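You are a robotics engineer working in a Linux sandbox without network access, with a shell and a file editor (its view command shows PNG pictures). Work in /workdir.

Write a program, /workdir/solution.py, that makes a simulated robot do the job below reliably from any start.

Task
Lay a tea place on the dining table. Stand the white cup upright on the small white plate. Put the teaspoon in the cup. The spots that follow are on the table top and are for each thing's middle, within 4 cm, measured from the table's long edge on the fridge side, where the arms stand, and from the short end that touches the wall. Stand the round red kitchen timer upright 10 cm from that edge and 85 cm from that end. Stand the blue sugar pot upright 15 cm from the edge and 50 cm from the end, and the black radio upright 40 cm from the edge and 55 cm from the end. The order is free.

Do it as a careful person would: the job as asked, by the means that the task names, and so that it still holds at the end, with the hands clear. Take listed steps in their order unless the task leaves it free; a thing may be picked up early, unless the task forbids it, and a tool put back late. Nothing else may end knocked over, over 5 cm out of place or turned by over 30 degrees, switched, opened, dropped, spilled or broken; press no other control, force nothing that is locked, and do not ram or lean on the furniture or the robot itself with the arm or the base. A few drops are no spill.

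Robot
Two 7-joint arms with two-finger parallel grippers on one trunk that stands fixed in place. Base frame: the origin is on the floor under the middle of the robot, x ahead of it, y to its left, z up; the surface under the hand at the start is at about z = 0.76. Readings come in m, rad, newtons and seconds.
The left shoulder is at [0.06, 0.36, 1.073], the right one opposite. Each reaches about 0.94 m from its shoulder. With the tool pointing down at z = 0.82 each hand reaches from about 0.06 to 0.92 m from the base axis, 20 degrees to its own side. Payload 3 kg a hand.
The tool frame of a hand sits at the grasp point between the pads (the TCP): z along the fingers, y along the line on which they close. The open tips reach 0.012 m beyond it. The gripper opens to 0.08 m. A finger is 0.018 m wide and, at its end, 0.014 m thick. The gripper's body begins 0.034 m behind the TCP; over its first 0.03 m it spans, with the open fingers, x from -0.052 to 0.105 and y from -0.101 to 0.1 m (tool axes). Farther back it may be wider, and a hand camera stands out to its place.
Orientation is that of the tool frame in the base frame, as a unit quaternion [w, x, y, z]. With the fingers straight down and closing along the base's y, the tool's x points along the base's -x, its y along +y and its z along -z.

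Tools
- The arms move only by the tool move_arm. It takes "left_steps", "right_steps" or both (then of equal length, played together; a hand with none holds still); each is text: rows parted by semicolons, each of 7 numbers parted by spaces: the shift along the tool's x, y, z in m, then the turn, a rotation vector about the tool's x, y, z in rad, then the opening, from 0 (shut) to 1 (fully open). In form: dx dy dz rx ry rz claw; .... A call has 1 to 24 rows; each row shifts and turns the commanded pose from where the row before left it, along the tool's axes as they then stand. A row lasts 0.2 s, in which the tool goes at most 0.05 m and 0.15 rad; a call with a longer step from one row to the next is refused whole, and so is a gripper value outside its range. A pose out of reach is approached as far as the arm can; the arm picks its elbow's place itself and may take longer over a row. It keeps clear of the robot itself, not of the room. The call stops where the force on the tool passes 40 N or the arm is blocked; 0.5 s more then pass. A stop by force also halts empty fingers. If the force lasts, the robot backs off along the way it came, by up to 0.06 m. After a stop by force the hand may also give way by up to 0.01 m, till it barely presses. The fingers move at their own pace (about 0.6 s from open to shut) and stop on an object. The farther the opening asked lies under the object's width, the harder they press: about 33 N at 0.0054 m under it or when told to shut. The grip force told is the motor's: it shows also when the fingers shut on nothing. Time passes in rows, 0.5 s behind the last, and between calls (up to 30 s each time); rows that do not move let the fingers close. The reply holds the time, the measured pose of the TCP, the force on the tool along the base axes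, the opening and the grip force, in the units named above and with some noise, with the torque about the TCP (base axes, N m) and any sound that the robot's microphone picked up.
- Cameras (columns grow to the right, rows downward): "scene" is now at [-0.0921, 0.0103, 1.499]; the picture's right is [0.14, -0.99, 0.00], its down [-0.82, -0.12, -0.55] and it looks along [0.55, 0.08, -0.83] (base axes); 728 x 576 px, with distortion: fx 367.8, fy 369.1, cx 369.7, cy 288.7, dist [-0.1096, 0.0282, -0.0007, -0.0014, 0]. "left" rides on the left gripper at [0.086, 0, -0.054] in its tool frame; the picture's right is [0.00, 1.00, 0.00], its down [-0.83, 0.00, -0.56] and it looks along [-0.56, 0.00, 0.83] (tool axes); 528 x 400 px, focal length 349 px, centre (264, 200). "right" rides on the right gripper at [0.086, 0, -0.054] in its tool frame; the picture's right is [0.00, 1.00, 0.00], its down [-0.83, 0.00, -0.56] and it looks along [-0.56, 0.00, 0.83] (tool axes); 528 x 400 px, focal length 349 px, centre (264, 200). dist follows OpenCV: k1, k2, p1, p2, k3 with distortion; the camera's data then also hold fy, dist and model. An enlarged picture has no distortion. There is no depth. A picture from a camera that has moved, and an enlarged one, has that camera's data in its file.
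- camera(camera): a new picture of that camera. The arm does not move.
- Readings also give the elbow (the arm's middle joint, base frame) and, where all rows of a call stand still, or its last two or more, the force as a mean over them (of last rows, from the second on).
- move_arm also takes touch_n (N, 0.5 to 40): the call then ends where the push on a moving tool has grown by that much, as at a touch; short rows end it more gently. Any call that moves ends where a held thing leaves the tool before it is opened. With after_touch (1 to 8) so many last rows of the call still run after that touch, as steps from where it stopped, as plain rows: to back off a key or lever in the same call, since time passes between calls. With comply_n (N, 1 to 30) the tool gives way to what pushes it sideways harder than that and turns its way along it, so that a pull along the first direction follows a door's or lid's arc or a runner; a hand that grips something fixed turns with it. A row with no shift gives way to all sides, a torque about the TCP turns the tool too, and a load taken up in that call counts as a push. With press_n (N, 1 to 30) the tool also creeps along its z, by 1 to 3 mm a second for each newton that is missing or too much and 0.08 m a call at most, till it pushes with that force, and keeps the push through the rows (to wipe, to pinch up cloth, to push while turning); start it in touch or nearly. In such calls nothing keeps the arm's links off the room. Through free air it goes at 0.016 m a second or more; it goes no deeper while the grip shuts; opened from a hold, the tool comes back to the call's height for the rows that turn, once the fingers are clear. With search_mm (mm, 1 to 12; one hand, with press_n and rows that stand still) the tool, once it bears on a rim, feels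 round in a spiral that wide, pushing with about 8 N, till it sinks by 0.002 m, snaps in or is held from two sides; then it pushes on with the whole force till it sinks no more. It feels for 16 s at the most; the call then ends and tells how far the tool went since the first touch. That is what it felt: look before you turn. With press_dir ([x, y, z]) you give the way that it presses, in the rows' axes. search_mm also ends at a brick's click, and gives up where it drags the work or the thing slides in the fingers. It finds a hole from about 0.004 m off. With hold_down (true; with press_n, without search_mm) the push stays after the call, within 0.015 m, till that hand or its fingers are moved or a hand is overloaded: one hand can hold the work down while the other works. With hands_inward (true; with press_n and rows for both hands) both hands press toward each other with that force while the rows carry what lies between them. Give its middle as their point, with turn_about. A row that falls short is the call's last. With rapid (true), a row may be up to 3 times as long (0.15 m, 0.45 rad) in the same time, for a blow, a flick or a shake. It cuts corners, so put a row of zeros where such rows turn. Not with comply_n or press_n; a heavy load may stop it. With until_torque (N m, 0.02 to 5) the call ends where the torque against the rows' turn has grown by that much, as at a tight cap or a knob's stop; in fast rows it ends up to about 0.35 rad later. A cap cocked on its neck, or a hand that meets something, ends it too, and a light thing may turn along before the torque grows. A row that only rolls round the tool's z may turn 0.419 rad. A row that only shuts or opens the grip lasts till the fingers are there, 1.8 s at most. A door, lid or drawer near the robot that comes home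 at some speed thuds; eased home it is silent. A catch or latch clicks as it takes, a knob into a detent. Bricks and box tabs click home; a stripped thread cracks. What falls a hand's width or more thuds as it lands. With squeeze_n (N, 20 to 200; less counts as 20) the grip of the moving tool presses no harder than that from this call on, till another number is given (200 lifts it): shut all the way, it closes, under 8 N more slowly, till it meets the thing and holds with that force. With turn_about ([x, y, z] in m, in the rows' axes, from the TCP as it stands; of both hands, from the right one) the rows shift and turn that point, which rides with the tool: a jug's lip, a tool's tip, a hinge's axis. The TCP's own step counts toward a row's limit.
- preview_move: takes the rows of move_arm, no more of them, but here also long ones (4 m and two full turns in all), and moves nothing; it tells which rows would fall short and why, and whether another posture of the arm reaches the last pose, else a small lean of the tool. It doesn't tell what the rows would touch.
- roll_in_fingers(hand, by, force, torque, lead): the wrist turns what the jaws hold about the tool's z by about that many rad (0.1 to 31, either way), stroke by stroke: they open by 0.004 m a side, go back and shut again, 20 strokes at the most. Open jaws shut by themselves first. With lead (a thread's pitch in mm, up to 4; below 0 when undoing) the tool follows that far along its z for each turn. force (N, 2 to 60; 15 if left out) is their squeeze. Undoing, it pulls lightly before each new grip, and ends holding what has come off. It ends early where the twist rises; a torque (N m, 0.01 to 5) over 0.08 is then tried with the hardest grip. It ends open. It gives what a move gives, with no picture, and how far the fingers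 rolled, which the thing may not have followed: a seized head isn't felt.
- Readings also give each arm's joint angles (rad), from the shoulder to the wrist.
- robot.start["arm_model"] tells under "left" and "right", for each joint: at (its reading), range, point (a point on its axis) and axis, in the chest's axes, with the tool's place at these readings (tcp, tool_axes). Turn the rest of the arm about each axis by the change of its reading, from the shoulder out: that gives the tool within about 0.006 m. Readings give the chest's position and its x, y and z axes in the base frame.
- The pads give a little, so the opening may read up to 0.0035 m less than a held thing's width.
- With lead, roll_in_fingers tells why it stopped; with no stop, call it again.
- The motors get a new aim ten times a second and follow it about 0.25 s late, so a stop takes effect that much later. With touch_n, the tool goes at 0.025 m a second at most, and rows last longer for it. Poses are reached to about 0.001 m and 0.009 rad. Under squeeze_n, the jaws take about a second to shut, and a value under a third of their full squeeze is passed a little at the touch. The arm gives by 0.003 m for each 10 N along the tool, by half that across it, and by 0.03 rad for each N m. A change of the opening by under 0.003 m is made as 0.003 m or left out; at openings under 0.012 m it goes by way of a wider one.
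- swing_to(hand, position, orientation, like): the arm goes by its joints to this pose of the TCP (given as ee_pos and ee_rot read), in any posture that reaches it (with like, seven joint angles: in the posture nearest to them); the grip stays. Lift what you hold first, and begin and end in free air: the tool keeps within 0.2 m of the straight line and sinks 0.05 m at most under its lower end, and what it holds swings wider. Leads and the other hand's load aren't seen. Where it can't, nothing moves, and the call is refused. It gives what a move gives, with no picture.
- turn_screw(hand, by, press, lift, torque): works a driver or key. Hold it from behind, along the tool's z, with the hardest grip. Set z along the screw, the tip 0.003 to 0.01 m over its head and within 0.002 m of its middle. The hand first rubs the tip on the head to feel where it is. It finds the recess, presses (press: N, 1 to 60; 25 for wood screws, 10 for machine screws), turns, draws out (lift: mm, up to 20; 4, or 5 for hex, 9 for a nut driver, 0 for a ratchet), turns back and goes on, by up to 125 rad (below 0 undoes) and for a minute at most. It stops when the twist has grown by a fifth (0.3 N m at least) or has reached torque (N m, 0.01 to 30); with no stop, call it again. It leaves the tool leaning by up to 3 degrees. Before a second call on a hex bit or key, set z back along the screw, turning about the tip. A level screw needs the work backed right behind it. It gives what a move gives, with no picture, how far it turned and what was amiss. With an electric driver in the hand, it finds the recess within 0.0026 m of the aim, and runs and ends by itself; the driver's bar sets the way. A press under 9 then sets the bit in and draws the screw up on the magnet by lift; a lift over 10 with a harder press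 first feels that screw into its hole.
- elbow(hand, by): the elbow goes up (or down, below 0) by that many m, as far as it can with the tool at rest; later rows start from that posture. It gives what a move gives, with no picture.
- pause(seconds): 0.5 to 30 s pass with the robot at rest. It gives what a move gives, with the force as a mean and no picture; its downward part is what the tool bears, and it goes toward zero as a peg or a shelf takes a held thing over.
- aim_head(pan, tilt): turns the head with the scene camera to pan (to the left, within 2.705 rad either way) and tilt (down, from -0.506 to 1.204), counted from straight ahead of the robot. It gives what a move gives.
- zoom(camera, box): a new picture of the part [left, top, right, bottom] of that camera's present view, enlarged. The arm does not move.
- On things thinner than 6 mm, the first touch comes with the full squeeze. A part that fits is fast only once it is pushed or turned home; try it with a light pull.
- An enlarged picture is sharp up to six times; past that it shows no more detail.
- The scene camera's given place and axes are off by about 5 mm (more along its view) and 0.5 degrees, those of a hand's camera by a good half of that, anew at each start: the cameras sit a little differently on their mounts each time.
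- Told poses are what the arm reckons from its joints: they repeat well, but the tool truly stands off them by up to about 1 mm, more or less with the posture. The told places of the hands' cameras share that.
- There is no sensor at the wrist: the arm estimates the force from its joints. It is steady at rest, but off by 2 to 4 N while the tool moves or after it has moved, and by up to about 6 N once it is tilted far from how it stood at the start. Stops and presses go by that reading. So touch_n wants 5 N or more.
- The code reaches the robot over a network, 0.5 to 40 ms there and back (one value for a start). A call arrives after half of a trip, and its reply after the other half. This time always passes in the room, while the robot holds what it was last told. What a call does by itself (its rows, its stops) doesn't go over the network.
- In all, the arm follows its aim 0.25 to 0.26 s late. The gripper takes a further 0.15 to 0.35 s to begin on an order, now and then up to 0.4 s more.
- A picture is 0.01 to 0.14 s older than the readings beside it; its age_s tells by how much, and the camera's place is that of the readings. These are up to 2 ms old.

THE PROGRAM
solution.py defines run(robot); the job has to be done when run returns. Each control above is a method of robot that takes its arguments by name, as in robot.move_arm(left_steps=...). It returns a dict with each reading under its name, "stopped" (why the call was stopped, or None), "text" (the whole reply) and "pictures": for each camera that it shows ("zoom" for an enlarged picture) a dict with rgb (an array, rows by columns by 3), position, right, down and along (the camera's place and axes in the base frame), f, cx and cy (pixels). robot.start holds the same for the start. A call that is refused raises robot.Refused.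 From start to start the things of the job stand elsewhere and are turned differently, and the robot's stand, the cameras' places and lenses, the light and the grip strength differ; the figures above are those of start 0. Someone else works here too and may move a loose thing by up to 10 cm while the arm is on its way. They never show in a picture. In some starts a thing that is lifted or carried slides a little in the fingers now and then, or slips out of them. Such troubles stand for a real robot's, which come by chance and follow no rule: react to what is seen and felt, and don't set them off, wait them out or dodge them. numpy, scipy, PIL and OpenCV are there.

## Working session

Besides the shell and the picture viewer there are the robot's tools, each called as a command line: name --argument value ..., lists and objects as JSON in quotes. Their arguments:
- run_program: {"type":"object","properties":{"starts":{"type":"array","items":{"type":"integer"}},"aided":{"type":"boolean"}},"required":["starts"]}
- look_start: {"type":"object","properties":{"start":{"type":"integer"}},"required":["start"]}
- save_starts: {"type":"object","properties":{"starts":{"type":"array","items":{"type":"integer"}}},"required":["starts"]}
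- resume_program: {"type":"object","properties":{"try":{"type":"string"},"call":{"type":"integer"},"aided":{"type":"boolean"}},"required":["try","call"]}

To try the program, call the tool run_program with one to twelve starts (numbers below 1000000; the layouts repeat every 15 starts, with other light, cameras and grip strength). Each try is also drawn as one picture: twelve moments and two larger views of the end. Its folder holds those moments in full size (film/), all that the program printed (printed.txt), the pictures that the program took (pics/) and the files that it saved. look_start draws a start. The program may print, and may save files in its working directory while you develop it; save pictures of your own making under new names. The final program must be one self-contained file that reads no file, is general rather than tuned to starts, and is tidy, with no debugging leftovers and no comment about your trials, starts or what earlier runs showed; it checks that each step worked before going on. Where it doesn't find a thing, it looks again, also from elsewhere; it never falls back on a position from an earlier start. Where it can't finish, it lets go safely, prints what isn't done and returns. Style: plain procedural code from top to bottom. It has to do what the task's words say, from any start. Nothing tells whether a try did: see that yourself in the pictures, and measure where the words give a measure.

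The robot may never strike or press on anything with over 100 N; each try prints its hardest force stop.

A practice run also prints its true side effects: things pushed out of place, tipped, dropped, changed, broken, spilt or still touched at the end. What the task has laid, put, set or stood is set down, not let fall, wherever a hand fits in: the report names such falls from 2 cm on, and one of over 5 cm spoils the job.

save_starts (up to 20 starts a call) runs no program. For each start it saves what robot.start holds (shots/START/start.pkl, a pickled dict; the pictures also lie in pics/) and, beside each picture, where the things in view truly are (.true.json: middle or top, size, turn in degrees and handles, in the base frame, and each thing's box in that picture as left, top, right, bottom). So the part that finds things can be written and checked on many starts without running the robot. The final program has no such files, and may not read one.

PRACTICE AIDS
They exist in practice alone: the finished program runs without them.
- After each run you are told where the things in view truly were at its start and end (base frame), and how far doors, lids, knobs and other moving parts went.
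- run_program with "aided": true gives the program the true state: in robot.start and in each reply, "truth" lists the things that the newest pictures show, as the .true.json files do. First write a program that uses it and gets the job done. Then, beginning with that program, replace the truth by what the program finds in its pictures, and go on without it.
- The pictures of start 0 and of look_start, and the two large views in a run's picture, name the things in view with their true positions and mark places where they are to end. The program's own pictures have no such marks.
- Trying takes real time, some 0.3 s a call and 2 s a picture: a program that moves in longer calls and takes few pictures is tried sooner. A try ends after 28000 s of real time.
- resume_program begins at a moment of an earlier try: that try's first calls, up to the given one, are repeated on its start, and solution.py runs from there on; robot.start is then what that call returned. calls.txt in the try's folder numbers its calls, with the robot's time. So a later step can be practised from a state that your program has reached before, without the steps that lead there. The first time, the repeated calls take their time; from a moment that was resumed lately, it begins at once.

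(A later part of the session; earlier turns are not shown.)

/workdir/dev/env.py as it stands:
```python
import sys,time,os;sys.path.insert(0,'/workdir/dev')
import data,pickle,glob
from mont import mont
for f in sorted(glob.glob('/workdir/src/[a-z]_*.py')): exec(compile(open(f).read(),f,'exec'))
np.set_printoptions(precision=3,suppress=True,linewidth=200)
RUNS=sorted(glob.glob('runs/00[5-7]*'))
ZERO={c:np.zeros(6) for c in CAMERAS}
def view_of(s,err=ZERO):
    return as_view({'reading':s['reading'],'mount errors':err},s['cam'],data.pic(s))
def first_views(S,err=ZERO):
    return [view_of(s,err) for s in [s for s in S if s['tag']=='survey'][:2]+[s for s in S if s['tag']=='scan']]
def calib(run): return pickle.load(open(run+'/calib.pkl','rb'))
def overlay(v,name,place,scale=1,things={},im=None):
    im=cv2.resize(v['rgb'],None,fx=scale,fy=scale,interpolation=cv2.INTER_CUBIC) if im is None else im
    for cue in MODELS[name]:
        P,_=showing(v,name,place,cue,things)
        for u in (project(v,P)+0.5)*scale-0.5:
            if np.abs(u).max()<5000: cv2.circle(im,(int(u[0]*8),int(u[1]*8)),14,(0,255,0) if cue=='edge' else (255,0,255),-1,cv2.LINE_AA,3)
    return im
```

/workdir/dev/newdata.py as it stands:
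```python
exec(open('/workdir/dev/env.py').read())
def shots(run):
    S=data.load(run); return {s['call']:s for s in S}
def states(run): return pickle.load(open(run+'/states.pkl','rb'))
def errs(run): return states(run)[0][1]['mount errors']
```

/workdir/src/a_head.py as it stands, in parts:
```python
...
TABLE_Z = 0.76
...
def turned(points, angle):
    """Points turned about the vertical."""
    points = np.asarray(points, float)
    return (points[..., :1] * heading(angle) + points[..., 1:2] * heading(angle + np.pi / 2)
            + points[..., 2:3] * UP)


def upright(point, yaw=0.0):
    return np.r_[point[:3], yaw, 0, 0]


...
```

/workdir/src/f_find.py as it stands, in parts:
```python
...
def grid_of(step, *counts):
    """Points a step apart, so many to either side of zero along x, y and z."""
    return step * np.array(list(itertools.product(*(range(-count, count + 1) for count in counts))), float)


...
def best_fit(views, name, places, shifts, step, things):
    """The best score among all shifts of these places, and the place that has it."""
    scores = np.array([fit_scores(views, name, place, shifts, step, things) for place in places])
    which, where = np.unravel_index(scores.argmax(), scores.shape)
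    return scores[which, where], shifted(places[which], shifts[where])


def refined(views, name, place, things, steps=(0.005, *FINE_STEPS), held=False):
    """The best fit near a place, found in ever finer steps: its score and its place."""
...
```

```bash
cd /workdir; cat > dev/tend.py <<'E'
exec(open('dev/newdata.py').read())
def table2(views,things,passes):
    guesses = [upright((0.35, 0.7, TABLE_Z), turn) for turn in np.arange(-15, 16) * 0.015]
    _, corner = best_fit(views, "long edge", guesses, grid_of(0.006, 40, 0, 0), 0.006, things)
    edge_score, start = refined(views, "long edge", corner, things);out=[]
    for ps in passes:
        corner=start
        for step, count in ps:
            end_score, corner = best_fit(views, "wall end", [corner], turned(grid_of(step, 0, count, 0), corner[3]), step, things)
        out.append((corner[1],end_score))
    return out
for run in sorted(glob.glob('runs/019*')+glob.glob('runs/02[189]*')):
    S=shots(run);E=errs(run);w,th=states(run)[0][1:3]
    V=[view_of(s,E) for s in S.values() if s['tag'].startswith('take_bearings') and (s['cam']!='scene' or 'zoom' in s['file'])][:8]
    y=S[max(S)]['truth']['file'][0][1]+0.19
    r=table2(V,{'file':np.r_[th['file'],0,0][:6]},[((0.005,60),(0.001,8)),((0.005,60),(0.002,15),(0.001,4))])
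    print(run[5:],'%+.0f'%(1e3*(w['table'][1]-y)),*['%+.0f/%.2f'%(1e3*(a-y),s) for a,s in r],end=' | ',flush=True)
E
timeout 560 python dev/tend.py
```

```text
019_start112 +0 +0/0.48 +0/0.48 | 019_start113 -2 -2/0.49 -2/0.50 | 019_start114 -0 -0/0.50 -0/0.50 | 019_start115 -2 -2/0.46 -2/0.46 | 019_start116 -2 -2/0.44 -2/0.44 | 019_start117 +0 +0/0.43 +0/0.43 | 019_start118 -2 -2/0.43 -2/0.42 | 019_start119 -1 -1/0.49 -1/0.50 | 019_start120 -3 -3/0.46 -3/0.46 | 019_start121 -2 -2/0.46 -2/0.46 | 019_start122 -1 -1/0.40 -1/0.40 | 019_start123 -1 -1/0.38 -1/0.38 | 021_start105 +2 +2/0.45 +2/0.45 | 021_start111 +1 +1/0.44 +1/0.44 | 021_start112 +1 +1/0.49 +1/0.49 | 021_start116 +2 +2/0.46 +2/0.46 | 028_start100 +2 +2/0.43 +2/0.43 | 028_start112 +0 +0/0.48 +0/0.48 | 028_start126 +0 +0/0.45 +0/0.45 | 028_start128 +3 +3/0.50 +3/0.50 | 029_start136 -4 -4/0.37 -4/0.37 | 029_start137 +2 +2/0.32 +2/0.32 | 029_start138 -1 -1/0.36 -1/0.36 | 029_start139 +2 +2/0.41 +2/0.41 | 029_start140 -1 -1/0.48 -1/0.48 | 029_start141 -2 -2/0.46 -2/0.46 | 029_start142 -3 -3/0.46 -3/0.46 | 029_start143 -1 -1/0.51 -1/0.50 | 029_start144 -2 -2/0.49 -2/0.48 | 029_start145 -0 -0/0.46 -0/0.46 | 029_start146 +15 +15/0.31 -4/0.45 | 029_start147 -1 -1/0.40 -1/0.40 | 
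```

```bash
cd /workdir && ls && cat dev/sub.py && wc -l src/*.py && cat src/h_job.py
```

```text
__pycache__
dev
pics
runs
shots
solution.py
solution_v1.py
solution_v2.py
src
src_bak_pre_tidy
src_bak_v1
src_bak_v2
src_bak_v3
src_bak_v4
start0
summ.py
def sub(f,a,b,n=1):
    f='src/'+f if '/' not in f else f
    s=open(f).read()
    assert s.count(a)>=1,(f,a)
    assert n==0 or s.count(a)==n,(f,a,s.count(a))
    open(f,'w').write(s.replace(a,b))
  288 src/a_head.py
  284 src/b_plan.py
  105 src/c_move.py
  114 src/d_view.py
   11 src/dev_cupdrop.py
   15 src/dev_drops.py
   27 src/dev_exp.py
   40 src/dev_exp_spoon.py
   20 src/dev_log.py
  101 src/dev_truth.py
   80 src/dev_wrap.py
  126 src/e_model.py
  197 src/f_find.py
  100 src/g_look.py
  188 src/h_job.py
 1696 total


# ---------------------------------------------------------------- handling things

def shows_in_place(things, views, name):
    return score_in_place(views, name, things) > min(FAIR * GOOD_FIT[name], 0.15)


def reach_for(world, things, plan):
    """Brings the open fingers round a thing, looking on the way; False if the table is no longer as planned."""
    name, hand = plan["name"], plan["hand"]
    world["gap"][hand] = OPEN_GAP[name]
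    if not travel(world, things, hand, backed_off(plan["pick"], HOVER)):
        return False
    raise_elbow(world, hand)
    score, place = fit_nearby(close_views(world, hand, things[name]), name, things)
    if score < FAIR * GOOD_FIT[name] or differs(place, things[name]):
        return False
    things[name] = place
    pick = plan["pick"] = in_twist_range(hand, combined(place, plan["grip"]))
    if not move(world, hand, [backed_off(pick, HOVER), backed_off(pick, NEAR[name])], step=0.02):
        return False
    views = [hand_view(world, hand)]
    if not shows_in_place(things, views, name) or has_moved(things, views, name):
        return False
    move(world, hand, [pick], step=0.02, touch_n=7)
    if np.linalg.norm(tool_pose(world, hand)[:3] - pick[:3]) > 0.004:
        return False
    views = [hand_view(world, hand)] + overview(world)
    return shows_in_place(things, views[:1], name) and not any(
        has_moved(things, views, other) for other in THINGS[1:] if other in things)


def holds(world, plan):
    least, most = HELD_GAP[plan["name"]]
    return least < finger_gap(world, plan["hand"]) < most and fingers_press(world, plan["hand"])


def held_fits(world, things, plan, views, changes, steps):
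    """The fits of the held thing with each of these changes of its grip."""
    name, pose = plan["name"], tool_pose(world, plan["hand"])
    return [refined(views, name, held_place(pose, plan["grip"] + change), without(things, name), steps, held=True)
            for change in changes]


def sits_well(world, things, plan):
    """Whether the lifted thing has not slid down; a pot's sideways shift in the fingers goes into the plan."""
    name, hand = plan["name"], plan["hand"]
    slides = [(0, 0, slide, 0, 0, 0) for slide in (0, 0.012, 0.018, 0.024, 0.030, 0.036)]
    (score, place), *slid = held_fits(world, things, plan, [hand_view(world, hand)], slides, FINE_STEPS)
    if name == "pot" and score > FAIR * GOOD_FIT[name]:
        pose = tool_pose(world, hand)
        offset = (held_place(pose, plan["grip"]) - place)[:3] * (1, 1, 0)
        plan["put"] = shifted(plan["put"], turned(offset, plan["put"][3] - pose[3]))
    return max(slid, key=score_of)[0] < max(1.4 * score, FAIR * GOOD_FIT[name])


def aim_spoon(world, things, plan, views):
    """Makes up for the spoon's droop in the fingers; False if it droops too far or the hand would have no room."""
    droops = np.arange(-5, 11) * 0.06
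    changes = np.outer(-np.cos(plan["grip"][3]) * droops, (0, 0, 0, 0, 0, 1))
    scores = [score for score, _ in held_fits(world, things, plan, views, changes, FINE_STEPS[1:])]
    best = np.argmax(scores * np.where(droops == 0, 1.25, 1))
    planned, real = (with_tool(plan["put"], in_hand(plan["grip"] + change, SPOON_TIP[None]))[0]
                     for change in (0, changes[best]))
    plan["put"] = shifted(plan["put"], planned - real)
    room, strain = clearance(plan["hand"], plan["put"], OPEN_GAP["spoon"], without(things, "spoon"))
    return abs(droops[best]) < 0.4 and room > 0.003 and np.isfinite(strain)


def carry(world, things, plan):
    """Lifts the gripped thing and takes it above its place; False if anything is amiss on the way or there."""
    name, hand = plan["name"], plan["hand"]
    way = carry_way(world, things, plan, plan["pick"])
    if not way or not move(world, hand, way[:1], step=0.015) or not holds(world, plan):
        return False
    if name in ("cup", "timer", "pot") and not sits_well(world, things, plan):
        return False
    if not move(world, hand, way[1:], step=0.025) or not holds(world, plan):
        return False
    raise_elbow(world, hand)
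    views = close_views(world, hand, plan["place"])
    now = {**things, name: held_place(tool_pose(world, hand), plan["grip"])}
    neighbours = [other for other in without(things, name)
                  if other in THINGS[1:] and apart(things[other], plan["place"]) < 0.3]
    if any(has_moved(without(now, "spoon") if name == "spoon" else now, views, other) for other in neighbours):
        return False
    return not plan["in cup"] or aim_spoon(world, things, plan, views)


def lower(world, plan):
    """Lowers the held thing till it stands, the spoon till it is at the cup's floor; False if it doesn't get there."""
    hand, put = plan["hand"], plan["put"]
    if not move(world, hand, [shifted(put, (0.075 if plan["in cup"] else LIFT) * UP)], step=0.015, touch_n=12):
        return False
    for _ in range(4):
        before = tool_pose(world, hand)[2]
        move(world, hand, [shifted(put, (0 if plan["in cup"] else -0.008) * UP)], step=0.005, touch_n=6)
        height = tool_pose(world, hand)[2]
        if not holds(world, plan) or height < put[2] + 0.004 or height > before - 0.003:
            break
    return holds(world, plan) and height < put[2] + 0.035


def put_back(world, things, plan):
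    """Sets what the fingers still hold down where it came from, or else right below."""
    hand, back = plan["hand"], {**plan, "in cup": False, "put": plan["pick"]}
    way = carry_way(world, things, back, shifted(tool_pose(world, hand), -LIFT * UP))
    if not way or not move(world, hand, way, step=0.02):
        here = tool_pose(world, hand)
        back["put"] = np.r_[here[:2], plan["pick"][2], here[3:]]
    if shut(world, hand):
        lower(world, back)


def let_go(world, plan):
    """Opens fingers that are round something and draws the hand back."""
    hand = plan["hand"]
    if finger_gap(world, hand) > EMPTY_GAP:
        set_gap(world, hand, np.clip(finger_gap(world, hand) + 0.01, OPEN_GAP[plan["name"]], 0.08))
    move(world, hand, [backed_off(tool_pose(world, hand), 0.08)], step=0.02)


def carry_out(world, things, plan):
    """Tries one planned move and notes where the thing should now be; the hand ends empty."""
    name, hand, pick = plan["name"], plan["hand"], plan["pick"]
    if not reach_for(world, things, plan):
        print(f"Things are not as planned at the {name}; looking again.")
        world["failed"].append((hand, pick))
        if np.linalg.norm(tool_pose(world, hand)[:3] - pick[:3]) < HOVER - 0.02:
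            move(world, hand, [backed_off(plan["pick"], HOVER)], step=0.02)
        return
    if not shut(world, hand, squeeze_n=SQUEEZE[name]) or not holds(world, plan):
        print(f"The fingers missed the {name}.")
        world["failed"].append((hand, pick))
    elif carry(world, things, plan) and lower(world, plan):
        del things[name]
        things.update(after(things, plan))
        world["dropped"].discard(name)
        if plan["in cup"]:
            world["unseen"].append(name)
        elif tool_pose(world, hand)[2] > plan["put"][2] + 0.016:
            world["dropped"].add(name)
    else:
        if shut(world, hand):
            print(f"The {name} has slid in the fingers or has no clear way; putting it back.")
            put_back(world, things, plan)
        if not shut(world, hand):
            print(f"The {name} has slipped out of the fingers.")
            world["dropped"].add(name)
        x, y, _, yaw, _, _ = held_place(tool_pose(world, hand), plan["grip"])
        things[name] = upright((x, y, TABLE_Z), yaw)
    let_go(world, plan)


# ---------------------------------------------------------------- the job

def choose(world, things):
    """The next move; a thing that fell onto its own spot is set down there anew."""
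    again = [job_plan(world, things, name) for name in world["dropped"] if is_done(world, things, name)]
    plan = min(again + [NO_PLAN], key=cost_of)
    return next_plan(world, things) if plan is NO_PLAN else plan


def lay_place(world, things):
    """Plans, moves and looks in turn till nothing is left to do."""
    for _ in range(MOST_MOVES):
        plan = choose(world, things)
        if plan is NO_PLAN:
            return
        if arm_can_follow(world, plan["hand"], plan["approach"] + [plan["pick"]] + plan["carry"] + [plan["put"]]):
            carry_out(world, things, plan)
            if not park(world, things, plan["hand"]):
                return
            survey(world, things)
        else:
            world["failed"].append((plan["hand"], plan["pick"]))


def run(robot):
    world = {"robot": robot, "reading": robot.start, "gap": dict.fromkeys(SIDE, 0.08),
             "mount errors": dict.fromkeys(CAMERAS, np.zeros(6)), "table": upright((0.3, 0.8, TABLE_Z)),
             "failed": [], "unseen": [], "dropped": set()}
    things = {}
    if all(park(world, things, hand) for hand in SIDE) and take_bearings(world, things):
        lay_place(world, things)
    left = open_jobs(world, things)
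    print("Not done: " + ", ".join(left) if left else "The tea place is laid.")
```

```bash
cd /workdir && cat src/f_find.py src/g_look.py
```

```text
# ---------------------------------------------------------------- finding things

def ramp(values, low, high):
    return np.clip((values - low) / (high - low), 0, 1)


def colour_map(rgb, cue):
    """How well each pixel fits a colour, from 0 to 1."""
    red, green, blue = np.moveaxis(rgb + 8, -1, 0)
    if cue == "red":
        return ramp(1 - green / red, 0.42, 0.56) * ramp(blue / green, 0.45, 0.62)
    if cue == "blue":
        return ramp(1 - red / blue, -0.12, 0.12) * ramp(blue, 50, 100)
    if cue == "green":
        return ramp(green ** 2 / (red * blue), 1.05, 1.3)
    if cue == "white":
        return ramp(green, 70, 140) * ramp(red / blue, 0.7, 0.85) * ramp(blue / red, 0.45, 0.6)
    if cue == "grey":
        return ramp(red, 190, 130) * ramp(blue / red, 0.5, 0.7)
    if cue == "wood":
        return ramp(1 - blue / red, 0.25, 0.45)
    return ramp(red, 130, 80)


def edge_map(rgb):
    """The direction of edges, as (cos, sin) of twice the gradient's angle, large where they stand out."""
    smooth = cv2.GaussianBlur(np.log(rgb + 25), (0, 0), 0.6)
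    dx, dy = (cv2.Sobel(smooth, cv2.CV_32F, *order) / 8 for order in ((1, 0), (0, 1)))
    xx, yy, xy = (cv2.GaussianBlur((a * b).mean(-1), (0, 0), 0.6) for a, b in ((dx, dx), (dy, dy), (dx, dy)))
    field = np.dstack([xx - yy, 2 * xy])
    around = cv2.GaussianBlur(xx + yy, (0, 0), 3) + 0.012 ** 2
    return field / (np.linalg.norm(field, axis=-1) + around)[..., None]


def cue_map(view, cue, shrink):
    """A cue over the shrunken picture in two channels; the third is 1 where nothing is in the way."""
    if (cue, shrink) not in view["cues"]:
        rgb = cv2.resize(view["rgb"].astype(np.float32), None, None, 1 / shrink, 1 / shrink, cv2.INTER_AREA)
        free = np.ones(rgb.shape[:2], np.float32)
        for ball in view["hiding balls"]:
            depth = (ball[:3] - view["position"]) @ view["axes"][2]
            if depth > 1.5 * ball[3]:
                middle = np.round(project(view, ball[:3]) / shrink).astype(int)
                cv2.circle(free, tuple(middle.tolist()), int(view["f"] * ball[3] / depth / shrink), 0, -1)
        values = edge_map(rgb) if cue == "edge" else np.dstack([colour_map(rgb, cue), 0 * free])
        view["cues"][cue, shrink] = np.dstack([values * free[..., None], free]).astype(np.float32)
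    return view["cues"][cue, shrink]


def evidence(view, name, cue, place, shifts, step, things):
    """For each shift of a place: the sum of a cue over the thing's probes, and how many of them are in sight."""
    points, stretches = showing(view, name, place, cue, things)
    local = ((points - view["position"]) @ view["axes"].T).astype(np.float32)
    ahead = local[:, 2] > 0.03
    if not ahead.any():
        return np.zeros((2, len(shifts)))
    local, points, stretches = local[ahead], points[ahead], stretches[ahead]
    shrink = 2 ** int(np.clip(np.round(np.log2(0.4 * step * view["f"] / np.median(local[:, 2]))), 0, 4))
    moved = local.T[:, None] + (view["axes"] @ shifts.T).astype(np.float32)[..., None]
    columns, rows = (moved[k] / np.maximum(moved[2], 0.01) * np.float32(view["f"] / shrink)
                     + np.float32((view["centre"][k] + 0.5) / shrink - 0.5) for k in (0, 1))
    samples = cv2.remap(cue_map(view, cue.split()[0], shrink), columns, rows, cv2.INTER_LINEAR)
    weights = np.zeros((len(points), 3, 2), np.float32)
    weights[:, 0, 0] = weights[:, 2, 1] = 1
    if "edge" in cue:
        du, dv = unit(project(view, points + 0.01 * stretches) - project(view, points)).T
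        weights[:, :2, 0] = np.c_[dv * dv - du * du, -2 * du * dv]
    return (samples.reshape(len(shifts), -1) @ weights.reshape(-1, 2)).T


def fit_scores(views, name, place, shifts, step, things):
    """How well the views show a thing at each shift of a place: its edges, weighed by its colours."""
    edges, colours = [], []
    for cue in MODELS[name]:
        total, count = sum(evidence(view, name, cue, place, shifts, step, things) for view in views)
        if "edge" in cue:
            edges.append(np.maximum(total + 1.5, 0.01) / (count + 15))
        else:
            colours.append(0.2 + 0.8 * (total + 0.7) / (count + 1))
    return np.prod(edges, axis=0) ** (1 / len(edges)) * np.prod(colours, axis=0)


def grid_of(step, *counts):
    """Points a step apart, so many to either side of zero along x, y and z."""
    return step * np.array(list(itertools.product(*(range(-count, count + 1) for count in counts))), float)


def beside(things, name):
    """The things that may hide a thing; the cup and the spoon in it count as one."""
    others = without(things, name, {"cup": "stirrer", "stirrer": "cup"}.get(name))
    return with_rim(others) if name == "spoon" else others


def all_turns(place, count):
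    """A place turned about its own upright in so many even steps."""
    return combined(place, np.outer(np.arange(count) * 2 * np.pi / count, (0, 0, 0, 1, 0, 0)))


def score_of(fit):
    return fit[0]


def best_fit(views, name, places, shifts, step, things):
    """The best score among all shifts of these places, and the place that has it."""
    scores = np.array([fit_scores(views, name, place, shifts, step, things) for place in places])
    which, where = np.unravel_index(scores.argmax(), scores.shape)
    return scores[which, where], shifted(places[which], shifts[where])


def refined(views, name, place, things, steps=(0.005, *FINE_STEPS), held=False):
    """The best fit near a place, found in ever finer steps: its score and its place."""
    leaning = leans(place) and name in LEAN_STEPS and not held
    free = np.eye(6)[3:][[name in TURN_ARM, leaning and name != "spoon", leaning]] / TURN_ARM.get(name, 0.05)
    for step in np.repeat(steps, 1 + leaning):
        places = [place] + [place + count * step * turn for turn in free for count in (-1, 1, -2, 2)]
        score, place = best_fit(views, name, places, grid_of(step, 3, 3, int(held or leaning)), step, things)
    return score, place


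def rough_fit(views, name, middle, reach, things):
    """The best fit, in any turn, on the free table round a place."""
    grid = grid_of(0.008, *[round(reach / 0.008)] * 2, 0)
    room = distance_to(without(things, "plate") if name == "cup" else things, middle[:3] + grid)
    shifts = grid[room >= min(BLOCKS[name][0][3] - 0.01, room.max())]
    return best_fit(views, name, all_turns(middle, 44 if name in TURN_ARM else 1), shifts, 0.008, {})


def turn_fit(views, name, cup, things):
    """The best fit of what stands out from a cup, at any turn about it."""
    return best_fit(views, name, all_turns(cup, 90), grid_of(0.0015, 1, 1, 1), 0.002, beside(things, "cup"))


def best_of(views, name, fits, things):
    """The best of some fits; a radio is tried both ways round, a cup is set on the plate and turned by its handle."""
    score, place = max(fits, key=score_of)
    if name == "radio":
        flipped = refined(views, name, all_turns(place, 2)[1], beside(things, name), FINE_STEPS)
        score, place = max((score, place), flipped, key=score_of)
    if name == "cup" and not leans(place):
        place[2] = TABLE_Z + PLATE_FLOOR * ("plate" in things and apart(place, things["plate"]) < 0.04)
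        score, place = refined(views, name, place, beside(things, name), FINE_STEPS)
    if name == "cup":
        handle_score, handle = turn_fit(views, "handle", place, things)
        if handle_score > GOOD_FIT["handle"] and "stirrer" not in things:
            place[3:] = handle[3:]
    return score, place


def score_in_place(views, name, things):
    """How well the views show a thing at its known place, a radio either way round."""
    return max(refined(views, name, place, beside(things, name), FINE_STEPS[1:])[0]
               for place in all_turns(things[name], 2 if name == "radio" else 1))


def fit_nearby(views, name, things):
    """The best fit of a thing at or near its known place."""
    known, others = things[name], beside(things, name)
    rough = rough_fit(views, name, known, 0.11, others)[1]
    fits = [refined(views, name, known, others, FINE_STEPS), refined(views, name, rough, others)]
    score, place = best_of(views, name, fits, things)
    halves = 2 if name in ("radio", "file") else 1
    place[3] = known[3] + wrap(halves * (place[3] - known[3])) / halves
    return score, place


def fit_anywhere(views, name, table, things):
    """The best fit of a thing anywhere on the table."""
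    tiles = itertools.product(np.linspace(0.12, 0.61, 4), np.linspace(0.12, 1.42, 9))
    rough = [rough_fit(views, name, upright(on_table(table, *tile)), 0.08, things) for tile in tiles]
    rough.sort(key=score_of)
    return best_of(views, name, [refined(views, name, place, things) for _, place in rough[-6:]], things)


def fit_leaning(views, name, things):
    """The best fit of a thing that has fallen onto the plate or against it; the rough search leaves out the rim."""
    rim = np.c_[things["plate"][:3] + circle(0.068, 0.018), np.full(49, 0.009)]
    masked = [{**view, "hiding balls": np.vstack([view["hiding balls"], rim]), "cues": {}} for view in views]
    grid = grid_of(0.008, 18, 18, 2) + 0.012 * UP
    shifts = grid[apart(grid, UP) < RADIUS["plate"] + RADIUS[name]]
    rough = [best_fit(masked, name, [place + np.r_[0, 0, 0, lean]], shifts, 0.008, {})
             for place in all_turns(things["plate"], 44 if name in TURN_ARM else 1)
             for lean in grid_of(0.15, 0, *LEAN_STEPS[name])]
    rough.sort(key=score_of)
    return best_of(views, name, [refined(views, name, place, beside(things, name)) for _, place in rough[-9:]], things)


def find_table(views, things):
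    """The table's near corner at the wall and its turn, from its long edge and its end; None if either doesn't show."""
    guesses = [upright((0.35, 0.7, TABLE_Z), turn) for turn in np.arange(-15, 16) * 0.015]
    _, corner = best_fit(views, "long edge", guesses, grid_of(0.006, 40, 0, 0), 0.006, things)
    edge_score, corner = refined(views, "long edge", corner, things)
    for step, count in ((0.005, 60), (0.001, 8)):
        along_edge = turned(grid_of(step, 0, count, 0), corner[3])
        end_score, corner = best_fit(views, "wall end", [corner], along_edge, step, things)
    return corner if min(edge_score, end_score) > 0.15 else None


# ---------------------------------------------------------------- keeping track of the table

def scan(world, things, poses):
    """Pictures of the table from above, by both hands' cameras."""
    views = []
    for hand, side in SIDE.items():
        world["gap"][hand] = 0.08
        for pose in poses:
            if travel(world, things, hand, np.multiply(pose, (1, side, 1, side, side, 1))):
                views.append(hand_view(world, hand))
        if not park(world, things, hand):
            break
    return views


def find(world, things, views, name, share):
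    """Looks for a thing all over the table, then in the cup (the spoon) and on the plate, and notes where it is.

    A share of a good fit is enough, but not for the loose spoon: it has no colour to tell it from other edges.
    """
    score, place = fit_anywhere(views, name, world["table"], things)
    if name == "spoon" and score < GOOD_FIT[name] and "cup" in things:
        in_cup = turn_fit(views, "stirrer", things["cup"], things)
        if in_cup[0] > share * GOOD_FIT["stirrer"]:
            name, (score, place) = "stirrer", in_cup
    if name in LEAN_STEPS and "plate" in things and (score < GOOD_FIT[name] or name in world["dropped"]):
        leaning = fit_leaning(views, name, things)
        if leaning[0] > 1.2 * score:
            score, place = leaning
    if score > (1 if name == "spoon" else share) * GOOD_FIT[name]:
        things[name] = place
    return name in things


def forms_of(names):
    return names + ["stirrer"] * ("spoon" in names)


def search(world, things, views, names):
    """Finds the named things afresh, from more places if need be. What stays unseen keeps its last place."""
    last = {name: things.pop(name) for name in forms_of(names) if name in things}
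    names = [name for name in names if not find(world, things, views, name, 1)]
    if names:
        views = views + scan(world, {**last, **things}, WIDER_SCANS)
        names = [name for name in names if not find(world, things, views, name, FAIR)]
    things.update({name: last[name] for name in forms_of(names) if name in last})
    world["unseen"] = names


def differs(first, second):
    return apart(first, second) > 0.012 or np.abs(wrap(first[3:] - second[3:])).max() > 0.3


def confirm(things, views, name):
    """Whether the pictures show a thing standing where it should; its place is then made more exact."""
    if name == "spoon" and "stirrer" in things:
        return score_in_place(views, "stirrer", things) > GOOD_FIT["stirrer"]
    if name not in things or leans(things[name]):
        return False
    score, place = fit_nearby(views, name, things)
    if score < GOOD_FIT[name] or differs(place, things[name]):
        return False
    things[name] = place
    return True


def has_moved(things, views, name):
    """Whether a thing shows clearly better somewhere else than at its known place."""
    score, place = fit_nearby(views, name, things)
    best_here = score_in_place(views, name, things)
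    return score > max(1.2 * GOOD_FIT[name], 1.3 * best_here) and apart(place, things[name]) > 0.015


def survey(world, things):
    """Checks all things with the scene camera; the hands look for those that it doesn't confirm."""
    views = overview(world)
    unsure = [name for name in THINGS if name in world["unseen"] or not confirm(things, views, name)]
    if unsure:
        search(world, things, views + scan(world, things, SCANS), unsure)


def take_bearings(world, things):
    """Corrects the cameras, then finds the table and what is on it; False if the table doesn't show."""
    command(world, "aim_head", pan=0.08, tilt=0.8)
    world["scene"] = as_view(world, "scene", world["robot"].camera(camera="scene")["pictures"]["scene"])
    views = overview(world) + scan(world, things, SCANS)
    world["mount errors"] = mount_errors(views)
    views = [corrected(view, world["mount errors"][view["camera"]]) for view in views]
    for poses in ([], WIDER_SCANS):
        views += scan(world, things, poses)
        find(world, things, views, "file", FAIR)
        table = find_table(views, things)
        if table is not None:
            world["table"] = table
            things["wall"] = upright(on_table(table, 0.4, -0.05), table[3])
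            search(world, things, views, [name for name in THINGS if name not in things])
            return True
    return False
```

```bash
cd /workdir && cp -r src src_bak_v5 && cat src/a_head.py
```

```text
"""Lay a tea place: cup on the plate, spoon in the cup, timer, pot and radio on their spots.

The program finds the table and the things by fitting models of their shapes to the cameras' pictures. Then it
plans one move, makes it and looks again, till the pictures show that nothing is left to do.

Lengths are in metres, angles in radians, places in the robot's base frame.
A thing's place and a tool pose are both (x, y, z, yaw, roll, pitch). With all angles zero a thing stands upright on
that point, and a tool points down with its camera on the robot's side. A grip is a tool pose in a thing's own frame.
"things" holds the places by name, "world" all else that is known: the last readings, the table, what has failed.
The "file" is the recipe file that stands on the table; the "stirrer" is the spoon once it leans in the cup.
"""
import itertools

import cv2
import numpy as np
from scipy.optimize import least_squares
from scipy.spatial import ConvexHull
from scipy.spatial.transform import Rotation

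# The things from large to small, the jobs in order of preference, and the spots (from the long edge, from the wall).
THINGS = ("file", "radio", "plate", "pot", "cup", "timer", "spoon")
JOBS = ("timer", "pot", "radio", "cup", "spoon")
SPOTS = {"timer": (0.10, 0.85), "pot": (0.15, 0.50), "radio": (0.40, 0.55)}
MOST_MOVES = 24

# Costs, where making a move at all counts 1: from which a job is hard, from which it is out, and what it is worth.
HARD = 3.0
NO_PLAN = {"cost": 10.0}
JOB_WORTH = 30.0

# The robot: its sides and cameras, where the hands wait, and the height from which they pass over everything.
TABLE_Z = 0.76
UP = np.array([0.0, 0.0, 1.0])
SIDE = {"left": 1, "right": -1}
CAMERAS = ("scene", "left", "right")
PARK = {"left": (0.42, 0.38, 1.26, 0, 0, 0), "right": (0.40, -0.50, 1.26, 0, 0, 0)}
PARK_JOINTS = {"left": [-0.05, -0.6, 0, 2.16, 0, 1.58, -0.05], "right": [-0.39, -0.6, 0, 2.14, 0, 1.58, -0.39]}
CLEAR_Z = 1.16

# Poses of the left hand (the right one mirrors them) from which its camera looks down on the table.
SCANS = [(0.50, 0.28, 1.16, 0, 0, 0.5), (0.62, 0.20, 1.13, -1.4, 0, 0.15), (0.64, 0.22, 1.13, 1.2, 0, 0.25)]
WIDER_SCANS = [(0.52, 0.05, 1.10, -0.5, 0, 0.4), (0.72, 0.12, 1.08, -1.6, 0, 0.3), (0.74, 0.34, 1.12, 0, 0, 0),
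               (0.58, 0.42, 1.16, 1.4, 0, 0.3)]

# Each thing as upright rounded blocks: (shift along x, half length, half width, rounding, height).
# The "rim" is a hollow stand-in for the plate: what lies in the plate is in sight and within the fingers' reach.
BLOCKS = {
    "cup": [(0, 0, 0, 0.032, 0.070), (0.048, 0.016, 0, 0.007, 0.066)],
    "plate": [(0, 0, 0, 0.075, 0.024)],
    "rim": [(0, 0, 0, 0.068, 0.016)],
    "spoon": [(-0.020, 0.045, 0, 0.006, 0.005), (0.048, 0.008, 0, 0.0145, 0.007)],
    "timer": [(0, 0, 0, 0.031, 0.062)],
    "pot": [(0, 0, 0, 0.068, 0.085)],
    "radio": [(0, 0.115, 0.028, 0.015, 0.160), (0, 0.093, 0, 0.006, 0.192), (0, 0.105, 0.050, 0.010, 0.070)],
    "file": [(0, 0.110, 0.040, 0, 0.310)],
    "stirrer": [(0.028, 0.028, 0, 0.028, 0.130)],
    "wall": [(0, 1.5, 0.05, 0, 1.5)],
}
RADIUS = {"cup": 0.06, "plate": 0.075, "spoon": 0.07, "timer": 0.031, "pot": 0.068, "radio": 0.13}
PLATE_FLOOR = 0.005
CUP_FLOOR = 0.007
SPOON_TIP = np.array([0.0705, 0, 0.004])
SPOON_IN_CUP = np.array([-0.009, 0, CUP_FLOOR, np.pi, 0, 1.17])

# Fitting: the score from which a fit is good, the share of it that is still fair, the steps of a fine search,
# for things that are not round the arm that turns such a step into an angle, and how far a fallen thing is looked
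# for rolled and pitched, in steps of 0.15.
GOOD_FIT = {"file": 0.34, "radio": 0.24, "pot": 0.24, "plate": 0.22, "cup": 0.27, "timer": 0.28, "spoon": 0.33,
            "handle": 0.15, "stirrer": 0.2}
FAIR = 0.7
FINE_STEPS = (0.0025, 0.0012, 0.0006)
TURN_ARM = {"spoon": 0.06, "radio": 0.11, "file": 0.11, "long edge": 0.6}
LEAN_STEPS = {"cup": (6, 6), "timer": (6, 6), "pot": (1, 1), "spoon": (0, 2)}

# Gripping: how far from the grip the hand stops to look, first and last, and the least lift for a carry.
HOVER = 0.09
NEAR = {"cup": 0.045, "timer": 0.05, "pot": 0.042, "radio": 0.035, "spoon": 0.025}
LIFT = 0.025

# The finger gap on the way to a thing, the squeeze in newtons, and what the gap reads with the thing and without.
OPEN_GAP = {"cup": 0.08, "timer": 0.08, "pot": 0.04, "radio": 0.04, "spoon": 0.03}
SQUEEZE = {"cup": 20, "timer": 20, "pot": 30, "radio": 20, "spoon": 30}
HELD_GAP = {"cup": (0.056, 0.068), "timer": (0.054, 0.066), "pot": (0.0008, 0.012),
            "radio": (0.005, 0.018), "spoon": (0.002, 0.015)}
EMPTY_GAP = 0.0008


# ---------------------------------------------------------------- geometry

def wrap(angle):
    return (angle + np.pi) % (2 * np.pi) - np.pi


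def unit(vectors):
    return vectors / np.maximum(np.linalg.norm(vectors, axis=-1, keepdims=True), 1e-9)


def apart(first, second):
    """The level distance between places."""
    return np.linalg.norm(np.asarray(first)[..., :2] - np.asarray(second)[..., :2], axis=-1)


def heading(angle):
    return np.stack([np.cos(angle), np.sin(angle), 0 * angle], -1)


def turned(points, angle):
    """Points turned about the vertical."""
    points = np.asarray(points, float)
    return (points[..., :1] * heading(angle) + points[..., 1:2] * heading(angle + np.pi / 2)
            + points[..., 2:3] * UP)


def upright(point, yaw=0.0):
    return np.r_[point[:3], yaw, 0, 0]


def leans(place):
    """Whether a thing is tilted or propped up, not standing on the table or on the plate's floor."""
    return place[4:].any() or place[2] > TABLE_Z + PLATE_FLOOR + 0.001


def axes_of(poses):
    """The turn of places or poses, as a matrix whose columns are their own x, y and z."""
    angles = np.moveaxis(np.asarray(poses, float)[..., 3:], -1, 0)
    (cos_y, cos_r, cos_p), (sin_y, sin_r, sin_p) = np.cos(angles), np.sin(angles)
    rows = [[cos_y * cos_p - sin_y * sin_r * sin_p, -sin_y * cos_r, cos_y * sin_p + sin_y * sin_r * cos_p],
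            [sin_y * cos_p + cos_y * sin_r * sin_p, cos_y * cos_r, sin_y * sin_p - cos_y * sin_r * cos_p],
            [-cos_r * sin_p, sin_r, cos_r * cos_p]]
    return np.moveaxis(np.array(rows), (0, 1), (-2, -1))


def tool_axes(poses):
    return axes_of(poses) * (-1, 1, -1)


def pose_of(points, axes):
    angles = [np.arctan2(-axes[..., 0, 1], axes[..., 1, 1]), np.arcsin(np.clip(axes[..., 2, 1], -1, 1)),
              np.arctan2(-axes[..., 2, 0], axes[..., 2, 2])]
    return np.concatenate([points, np.stack(angles, -1)], -1)


def combined(outer, inner):
    """Poses that are given in the frame of the outer ones, in the base frame."""
    axes = axes_of(outer)
    return pose_of(outer[..., :3] + (axes @ inner[..., :3, None])[..., 0], axes @ axes_of(inner))


def shifted(poses, shift):
    poses = np.array(poses, float)
    poses[..., :3] += shift
    return poses


def backed_off(poses, distance):
    """Tool poses drawn back along the fingers."""
    return shifted(poses, -distance * tool_axes(poses)[..., 2])


def with_tool(poses, points):
    """Points given in the tool frame, for each of the poses."""
    return poses[..., None, :3] + points @ np.swapaxes(tool_axes(poses), -1, -2)


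def same_pose(first, second):
    return np.linalg.norm(first[:3] - second[:3]) < 0.008 and np.abs(first[3:] - second[3:]).max() < 0.08


def between(start, end, step, turn):
    """Poses from start (left out) to end, at most step and turn apart."""
    change = end - start
    count = max(np.linalg.norm(change[:3]) / step, np.abs(change[3:]).sum() / turn, 1)
    return np.linspace(start, end, int(np.ceil(count)) + 1)[1:]


def outside(a, b):
    """Signed distance from the corner a <= 0, b <= 0."""
    return np.sqrt(np.maximum(a, 0) ** 2 + np.maximum(b, 0) ** 2) + np.minimum(np.maximum(a, b), 0)


def distance_to(things, points):
    """Distance of each point from the nearest of the things."""
    flat = points.reshape(-1, 3).T.astype(np.float32, order="C")
    nearest = np.ones_like(flat[0])
    for name, place in things.items():
        along, across, up = np.float32(axes_of(place).T) @ (flat - np.float32(place[:3, None]))
        for shift, length, width, rounding, height in BLOCKS[name]:
            side = outside(np.abs(along - shift) - length, np.abs(across) - width) - rounding
            nearest = np.minimum(nearest, outside(np.abs(side) if name == "rim" else side, up - height))
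    return nearest.reshape(points.shape[:-1])


def footprint(name):
    """Points that cover a thing's underside, in its own frame."""
    points = []
    for shift, length, width, rounding, _ in BLOCKS[name]:
        xs = np.linspace(-length, length, int(length / 0.012) + 1 + (length > 0))
        core = [(shift + x, y, 0) for x in xs for y in {-width, width}]
        points += core
        for x, y, _ in core:
            count = 20 if not length else 8 if abs(x - shift) == length else 2
            points += list((x, y, 0) + rounding * heading(np.pi / 2 + np.arange(count) * 2 * np.pi / count))
    return np.array(points, float)


def without(things, *names):
    return {name: place for name, place in things.items() if name not in names}


def with_rim(things):
    return {"rim" if name == "plate" else name: place for name, place in things.items()}


def on_table(table, from_edge, from_end):
    """The point of the table top at these distances from its near edge and its wall end."""
    return table[:3] + turned(np.stack([from_edge, -np.asarray(from_end), 0 * np.asarray(from_end)], -1), table[3])


def table_measures(table, points):
    """The distances of points from the table's near edge and its wall end."""
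    return turned(points[..., :3] - table[:3], -table[3])[..., :2] * (1, -1)


# ---------------------------------------------------------------- the robot's own shape

def hand_balls(gap):
    """The hand as balls (x, y, z, radius) in the tool frame; the first four are the fingers."""
    balls = [(0, side * (gap / 2 + out), z, radius) for side in (-1, 1)
             for out, z, radius in ((0.007, 0.002, 0.011), (0.013, -0.020, 0.014))]
    for y in np.linspace(-0.094, 0.094, 11):
        balls += [(x, y, -0.040, 0.007) for x in (-0.016, 0.016)] + [(0, 0.8 * y, -0.080, 0.030)]
    balls += [(-0.044, y, z, 0.010) for y in (-0.015, 0.015) for z in (-0.046, -0.075)]
    balls += [(0.090, 0, -0.062, 0.022), (0.055, 0, -0.085, 0.012), (0, 0, -0.125, 0.050),
              (0.050, 0.030, -0.140, 0.035), (0.050, -0.030, -0.140, 0.035), (0, 0, -0.200, 0.058)]
    return np.array(balls)


def shoulder_of(hand):
    return np.array([0.06, 0.36 * SIDE[hand], 1.073])


def arm_shape(hand, poses):
    """For tool poses, with the elbow up: balls along the arm, and how awkward each pose is."""
    axes = tool_axes(poses)
    fingers = axes[..., 2]
    shoulder = shoulder_of(hand)
    flange = poses[..., :3] - 0.207 * fingers
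    azimuth = np.arctan2(flange[..., 1] - shoulder[1], flange[..., 0] - shoulder[0])
    sideways = heading(azimuth + np.pi / 2)
    outward = unit(np.cross(fingers, sideways))
    wrist = flange - 0.088 * outward
    span = np.linalg.norm(wrist - shoulder, axis=-1, keepdims=True)
    line = (wrist - shoulder) / span
    part = np.clip((span ** 2 + 0.327 ** 2 - 0.393 ** 2) / (2 * span), -0.327, 0.327)
    elbow = shoulder + part * line + np.sqrt(0.327 ** 2 - part ** 2) * unit(np.cross(line, sideways))
    centres = [wrist + share * (elbow - wrist) for share in (0, 0.15, 0.3, 0.5, 0.75, 1)]
    centres += [wrist + share * (elbow - wrist) - 0.075 * SIDE[hand] * sideways for share in (0, 0.2)]

    bend = np.arcsin(np.clip((unit(wrist - elbow) * outward).sum(-1), -1, 1)) - 0.2
    lean = np.abs((fingers * sideways).sum(-1)) / (np.abs(bend) + 0.25)
    twist = SIDE[hand] * (poses[..., 3] - azimuth)
    span = span[..., 0]
    possible = (span > 0.235) & (span < 0.708) & (bend > -0.42) & (twist > -3.5) & (twist < 1.93)
    strain = (lean + 2 * np.maximum(-bend, 0) + 12 * np.maximum(span - 0.67, 0)
              + 0.08 * np.abs(twist) + 1.5 * np.maximum(np.abs(twist + 0.79) - 2.3, 0))
    return np.stack(centres, -2), np.where(possible, strain, np.inf)


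def in_twist_range(hand, poses):
    """The same poses with the whole turns of yaw that the last joint can make."""
    poses = np.array(poses, float)
    middle = np.arctan2(poses[..., 1] - 0.36 * SIDE[hand], poses[..., 0] - 0.06) - 0.79 * SIDE[hand]
    poses[..., 3] = middle + wrap(poses[..., 3] - middle)
    return poses


def clearance(hand, poses, gap, things, load=None):
    """For each tool pose: the least room around hand, arm and load, and the arm's strain."""
    balls = hand_balls(gap)
    centres = with_tool(poses, balls[:, :3])
    arm, strain = arm_shape(hand, poses)
    room = np.minimum((distance_to(things, centres) - balls[:, 3]).min(-1),
                      (distance_to(things, arm) - 0.065).min(-1))
    room = np.minimum(room, 2 * (centres[..., 4:, 2] - balls[4:, 3] - TABLE_Z).min(-1))
    if load is not None:
        room = np.minimum(room, distance_to(things, with_tool(poses, load)).min(-1))
    return room, strain
```

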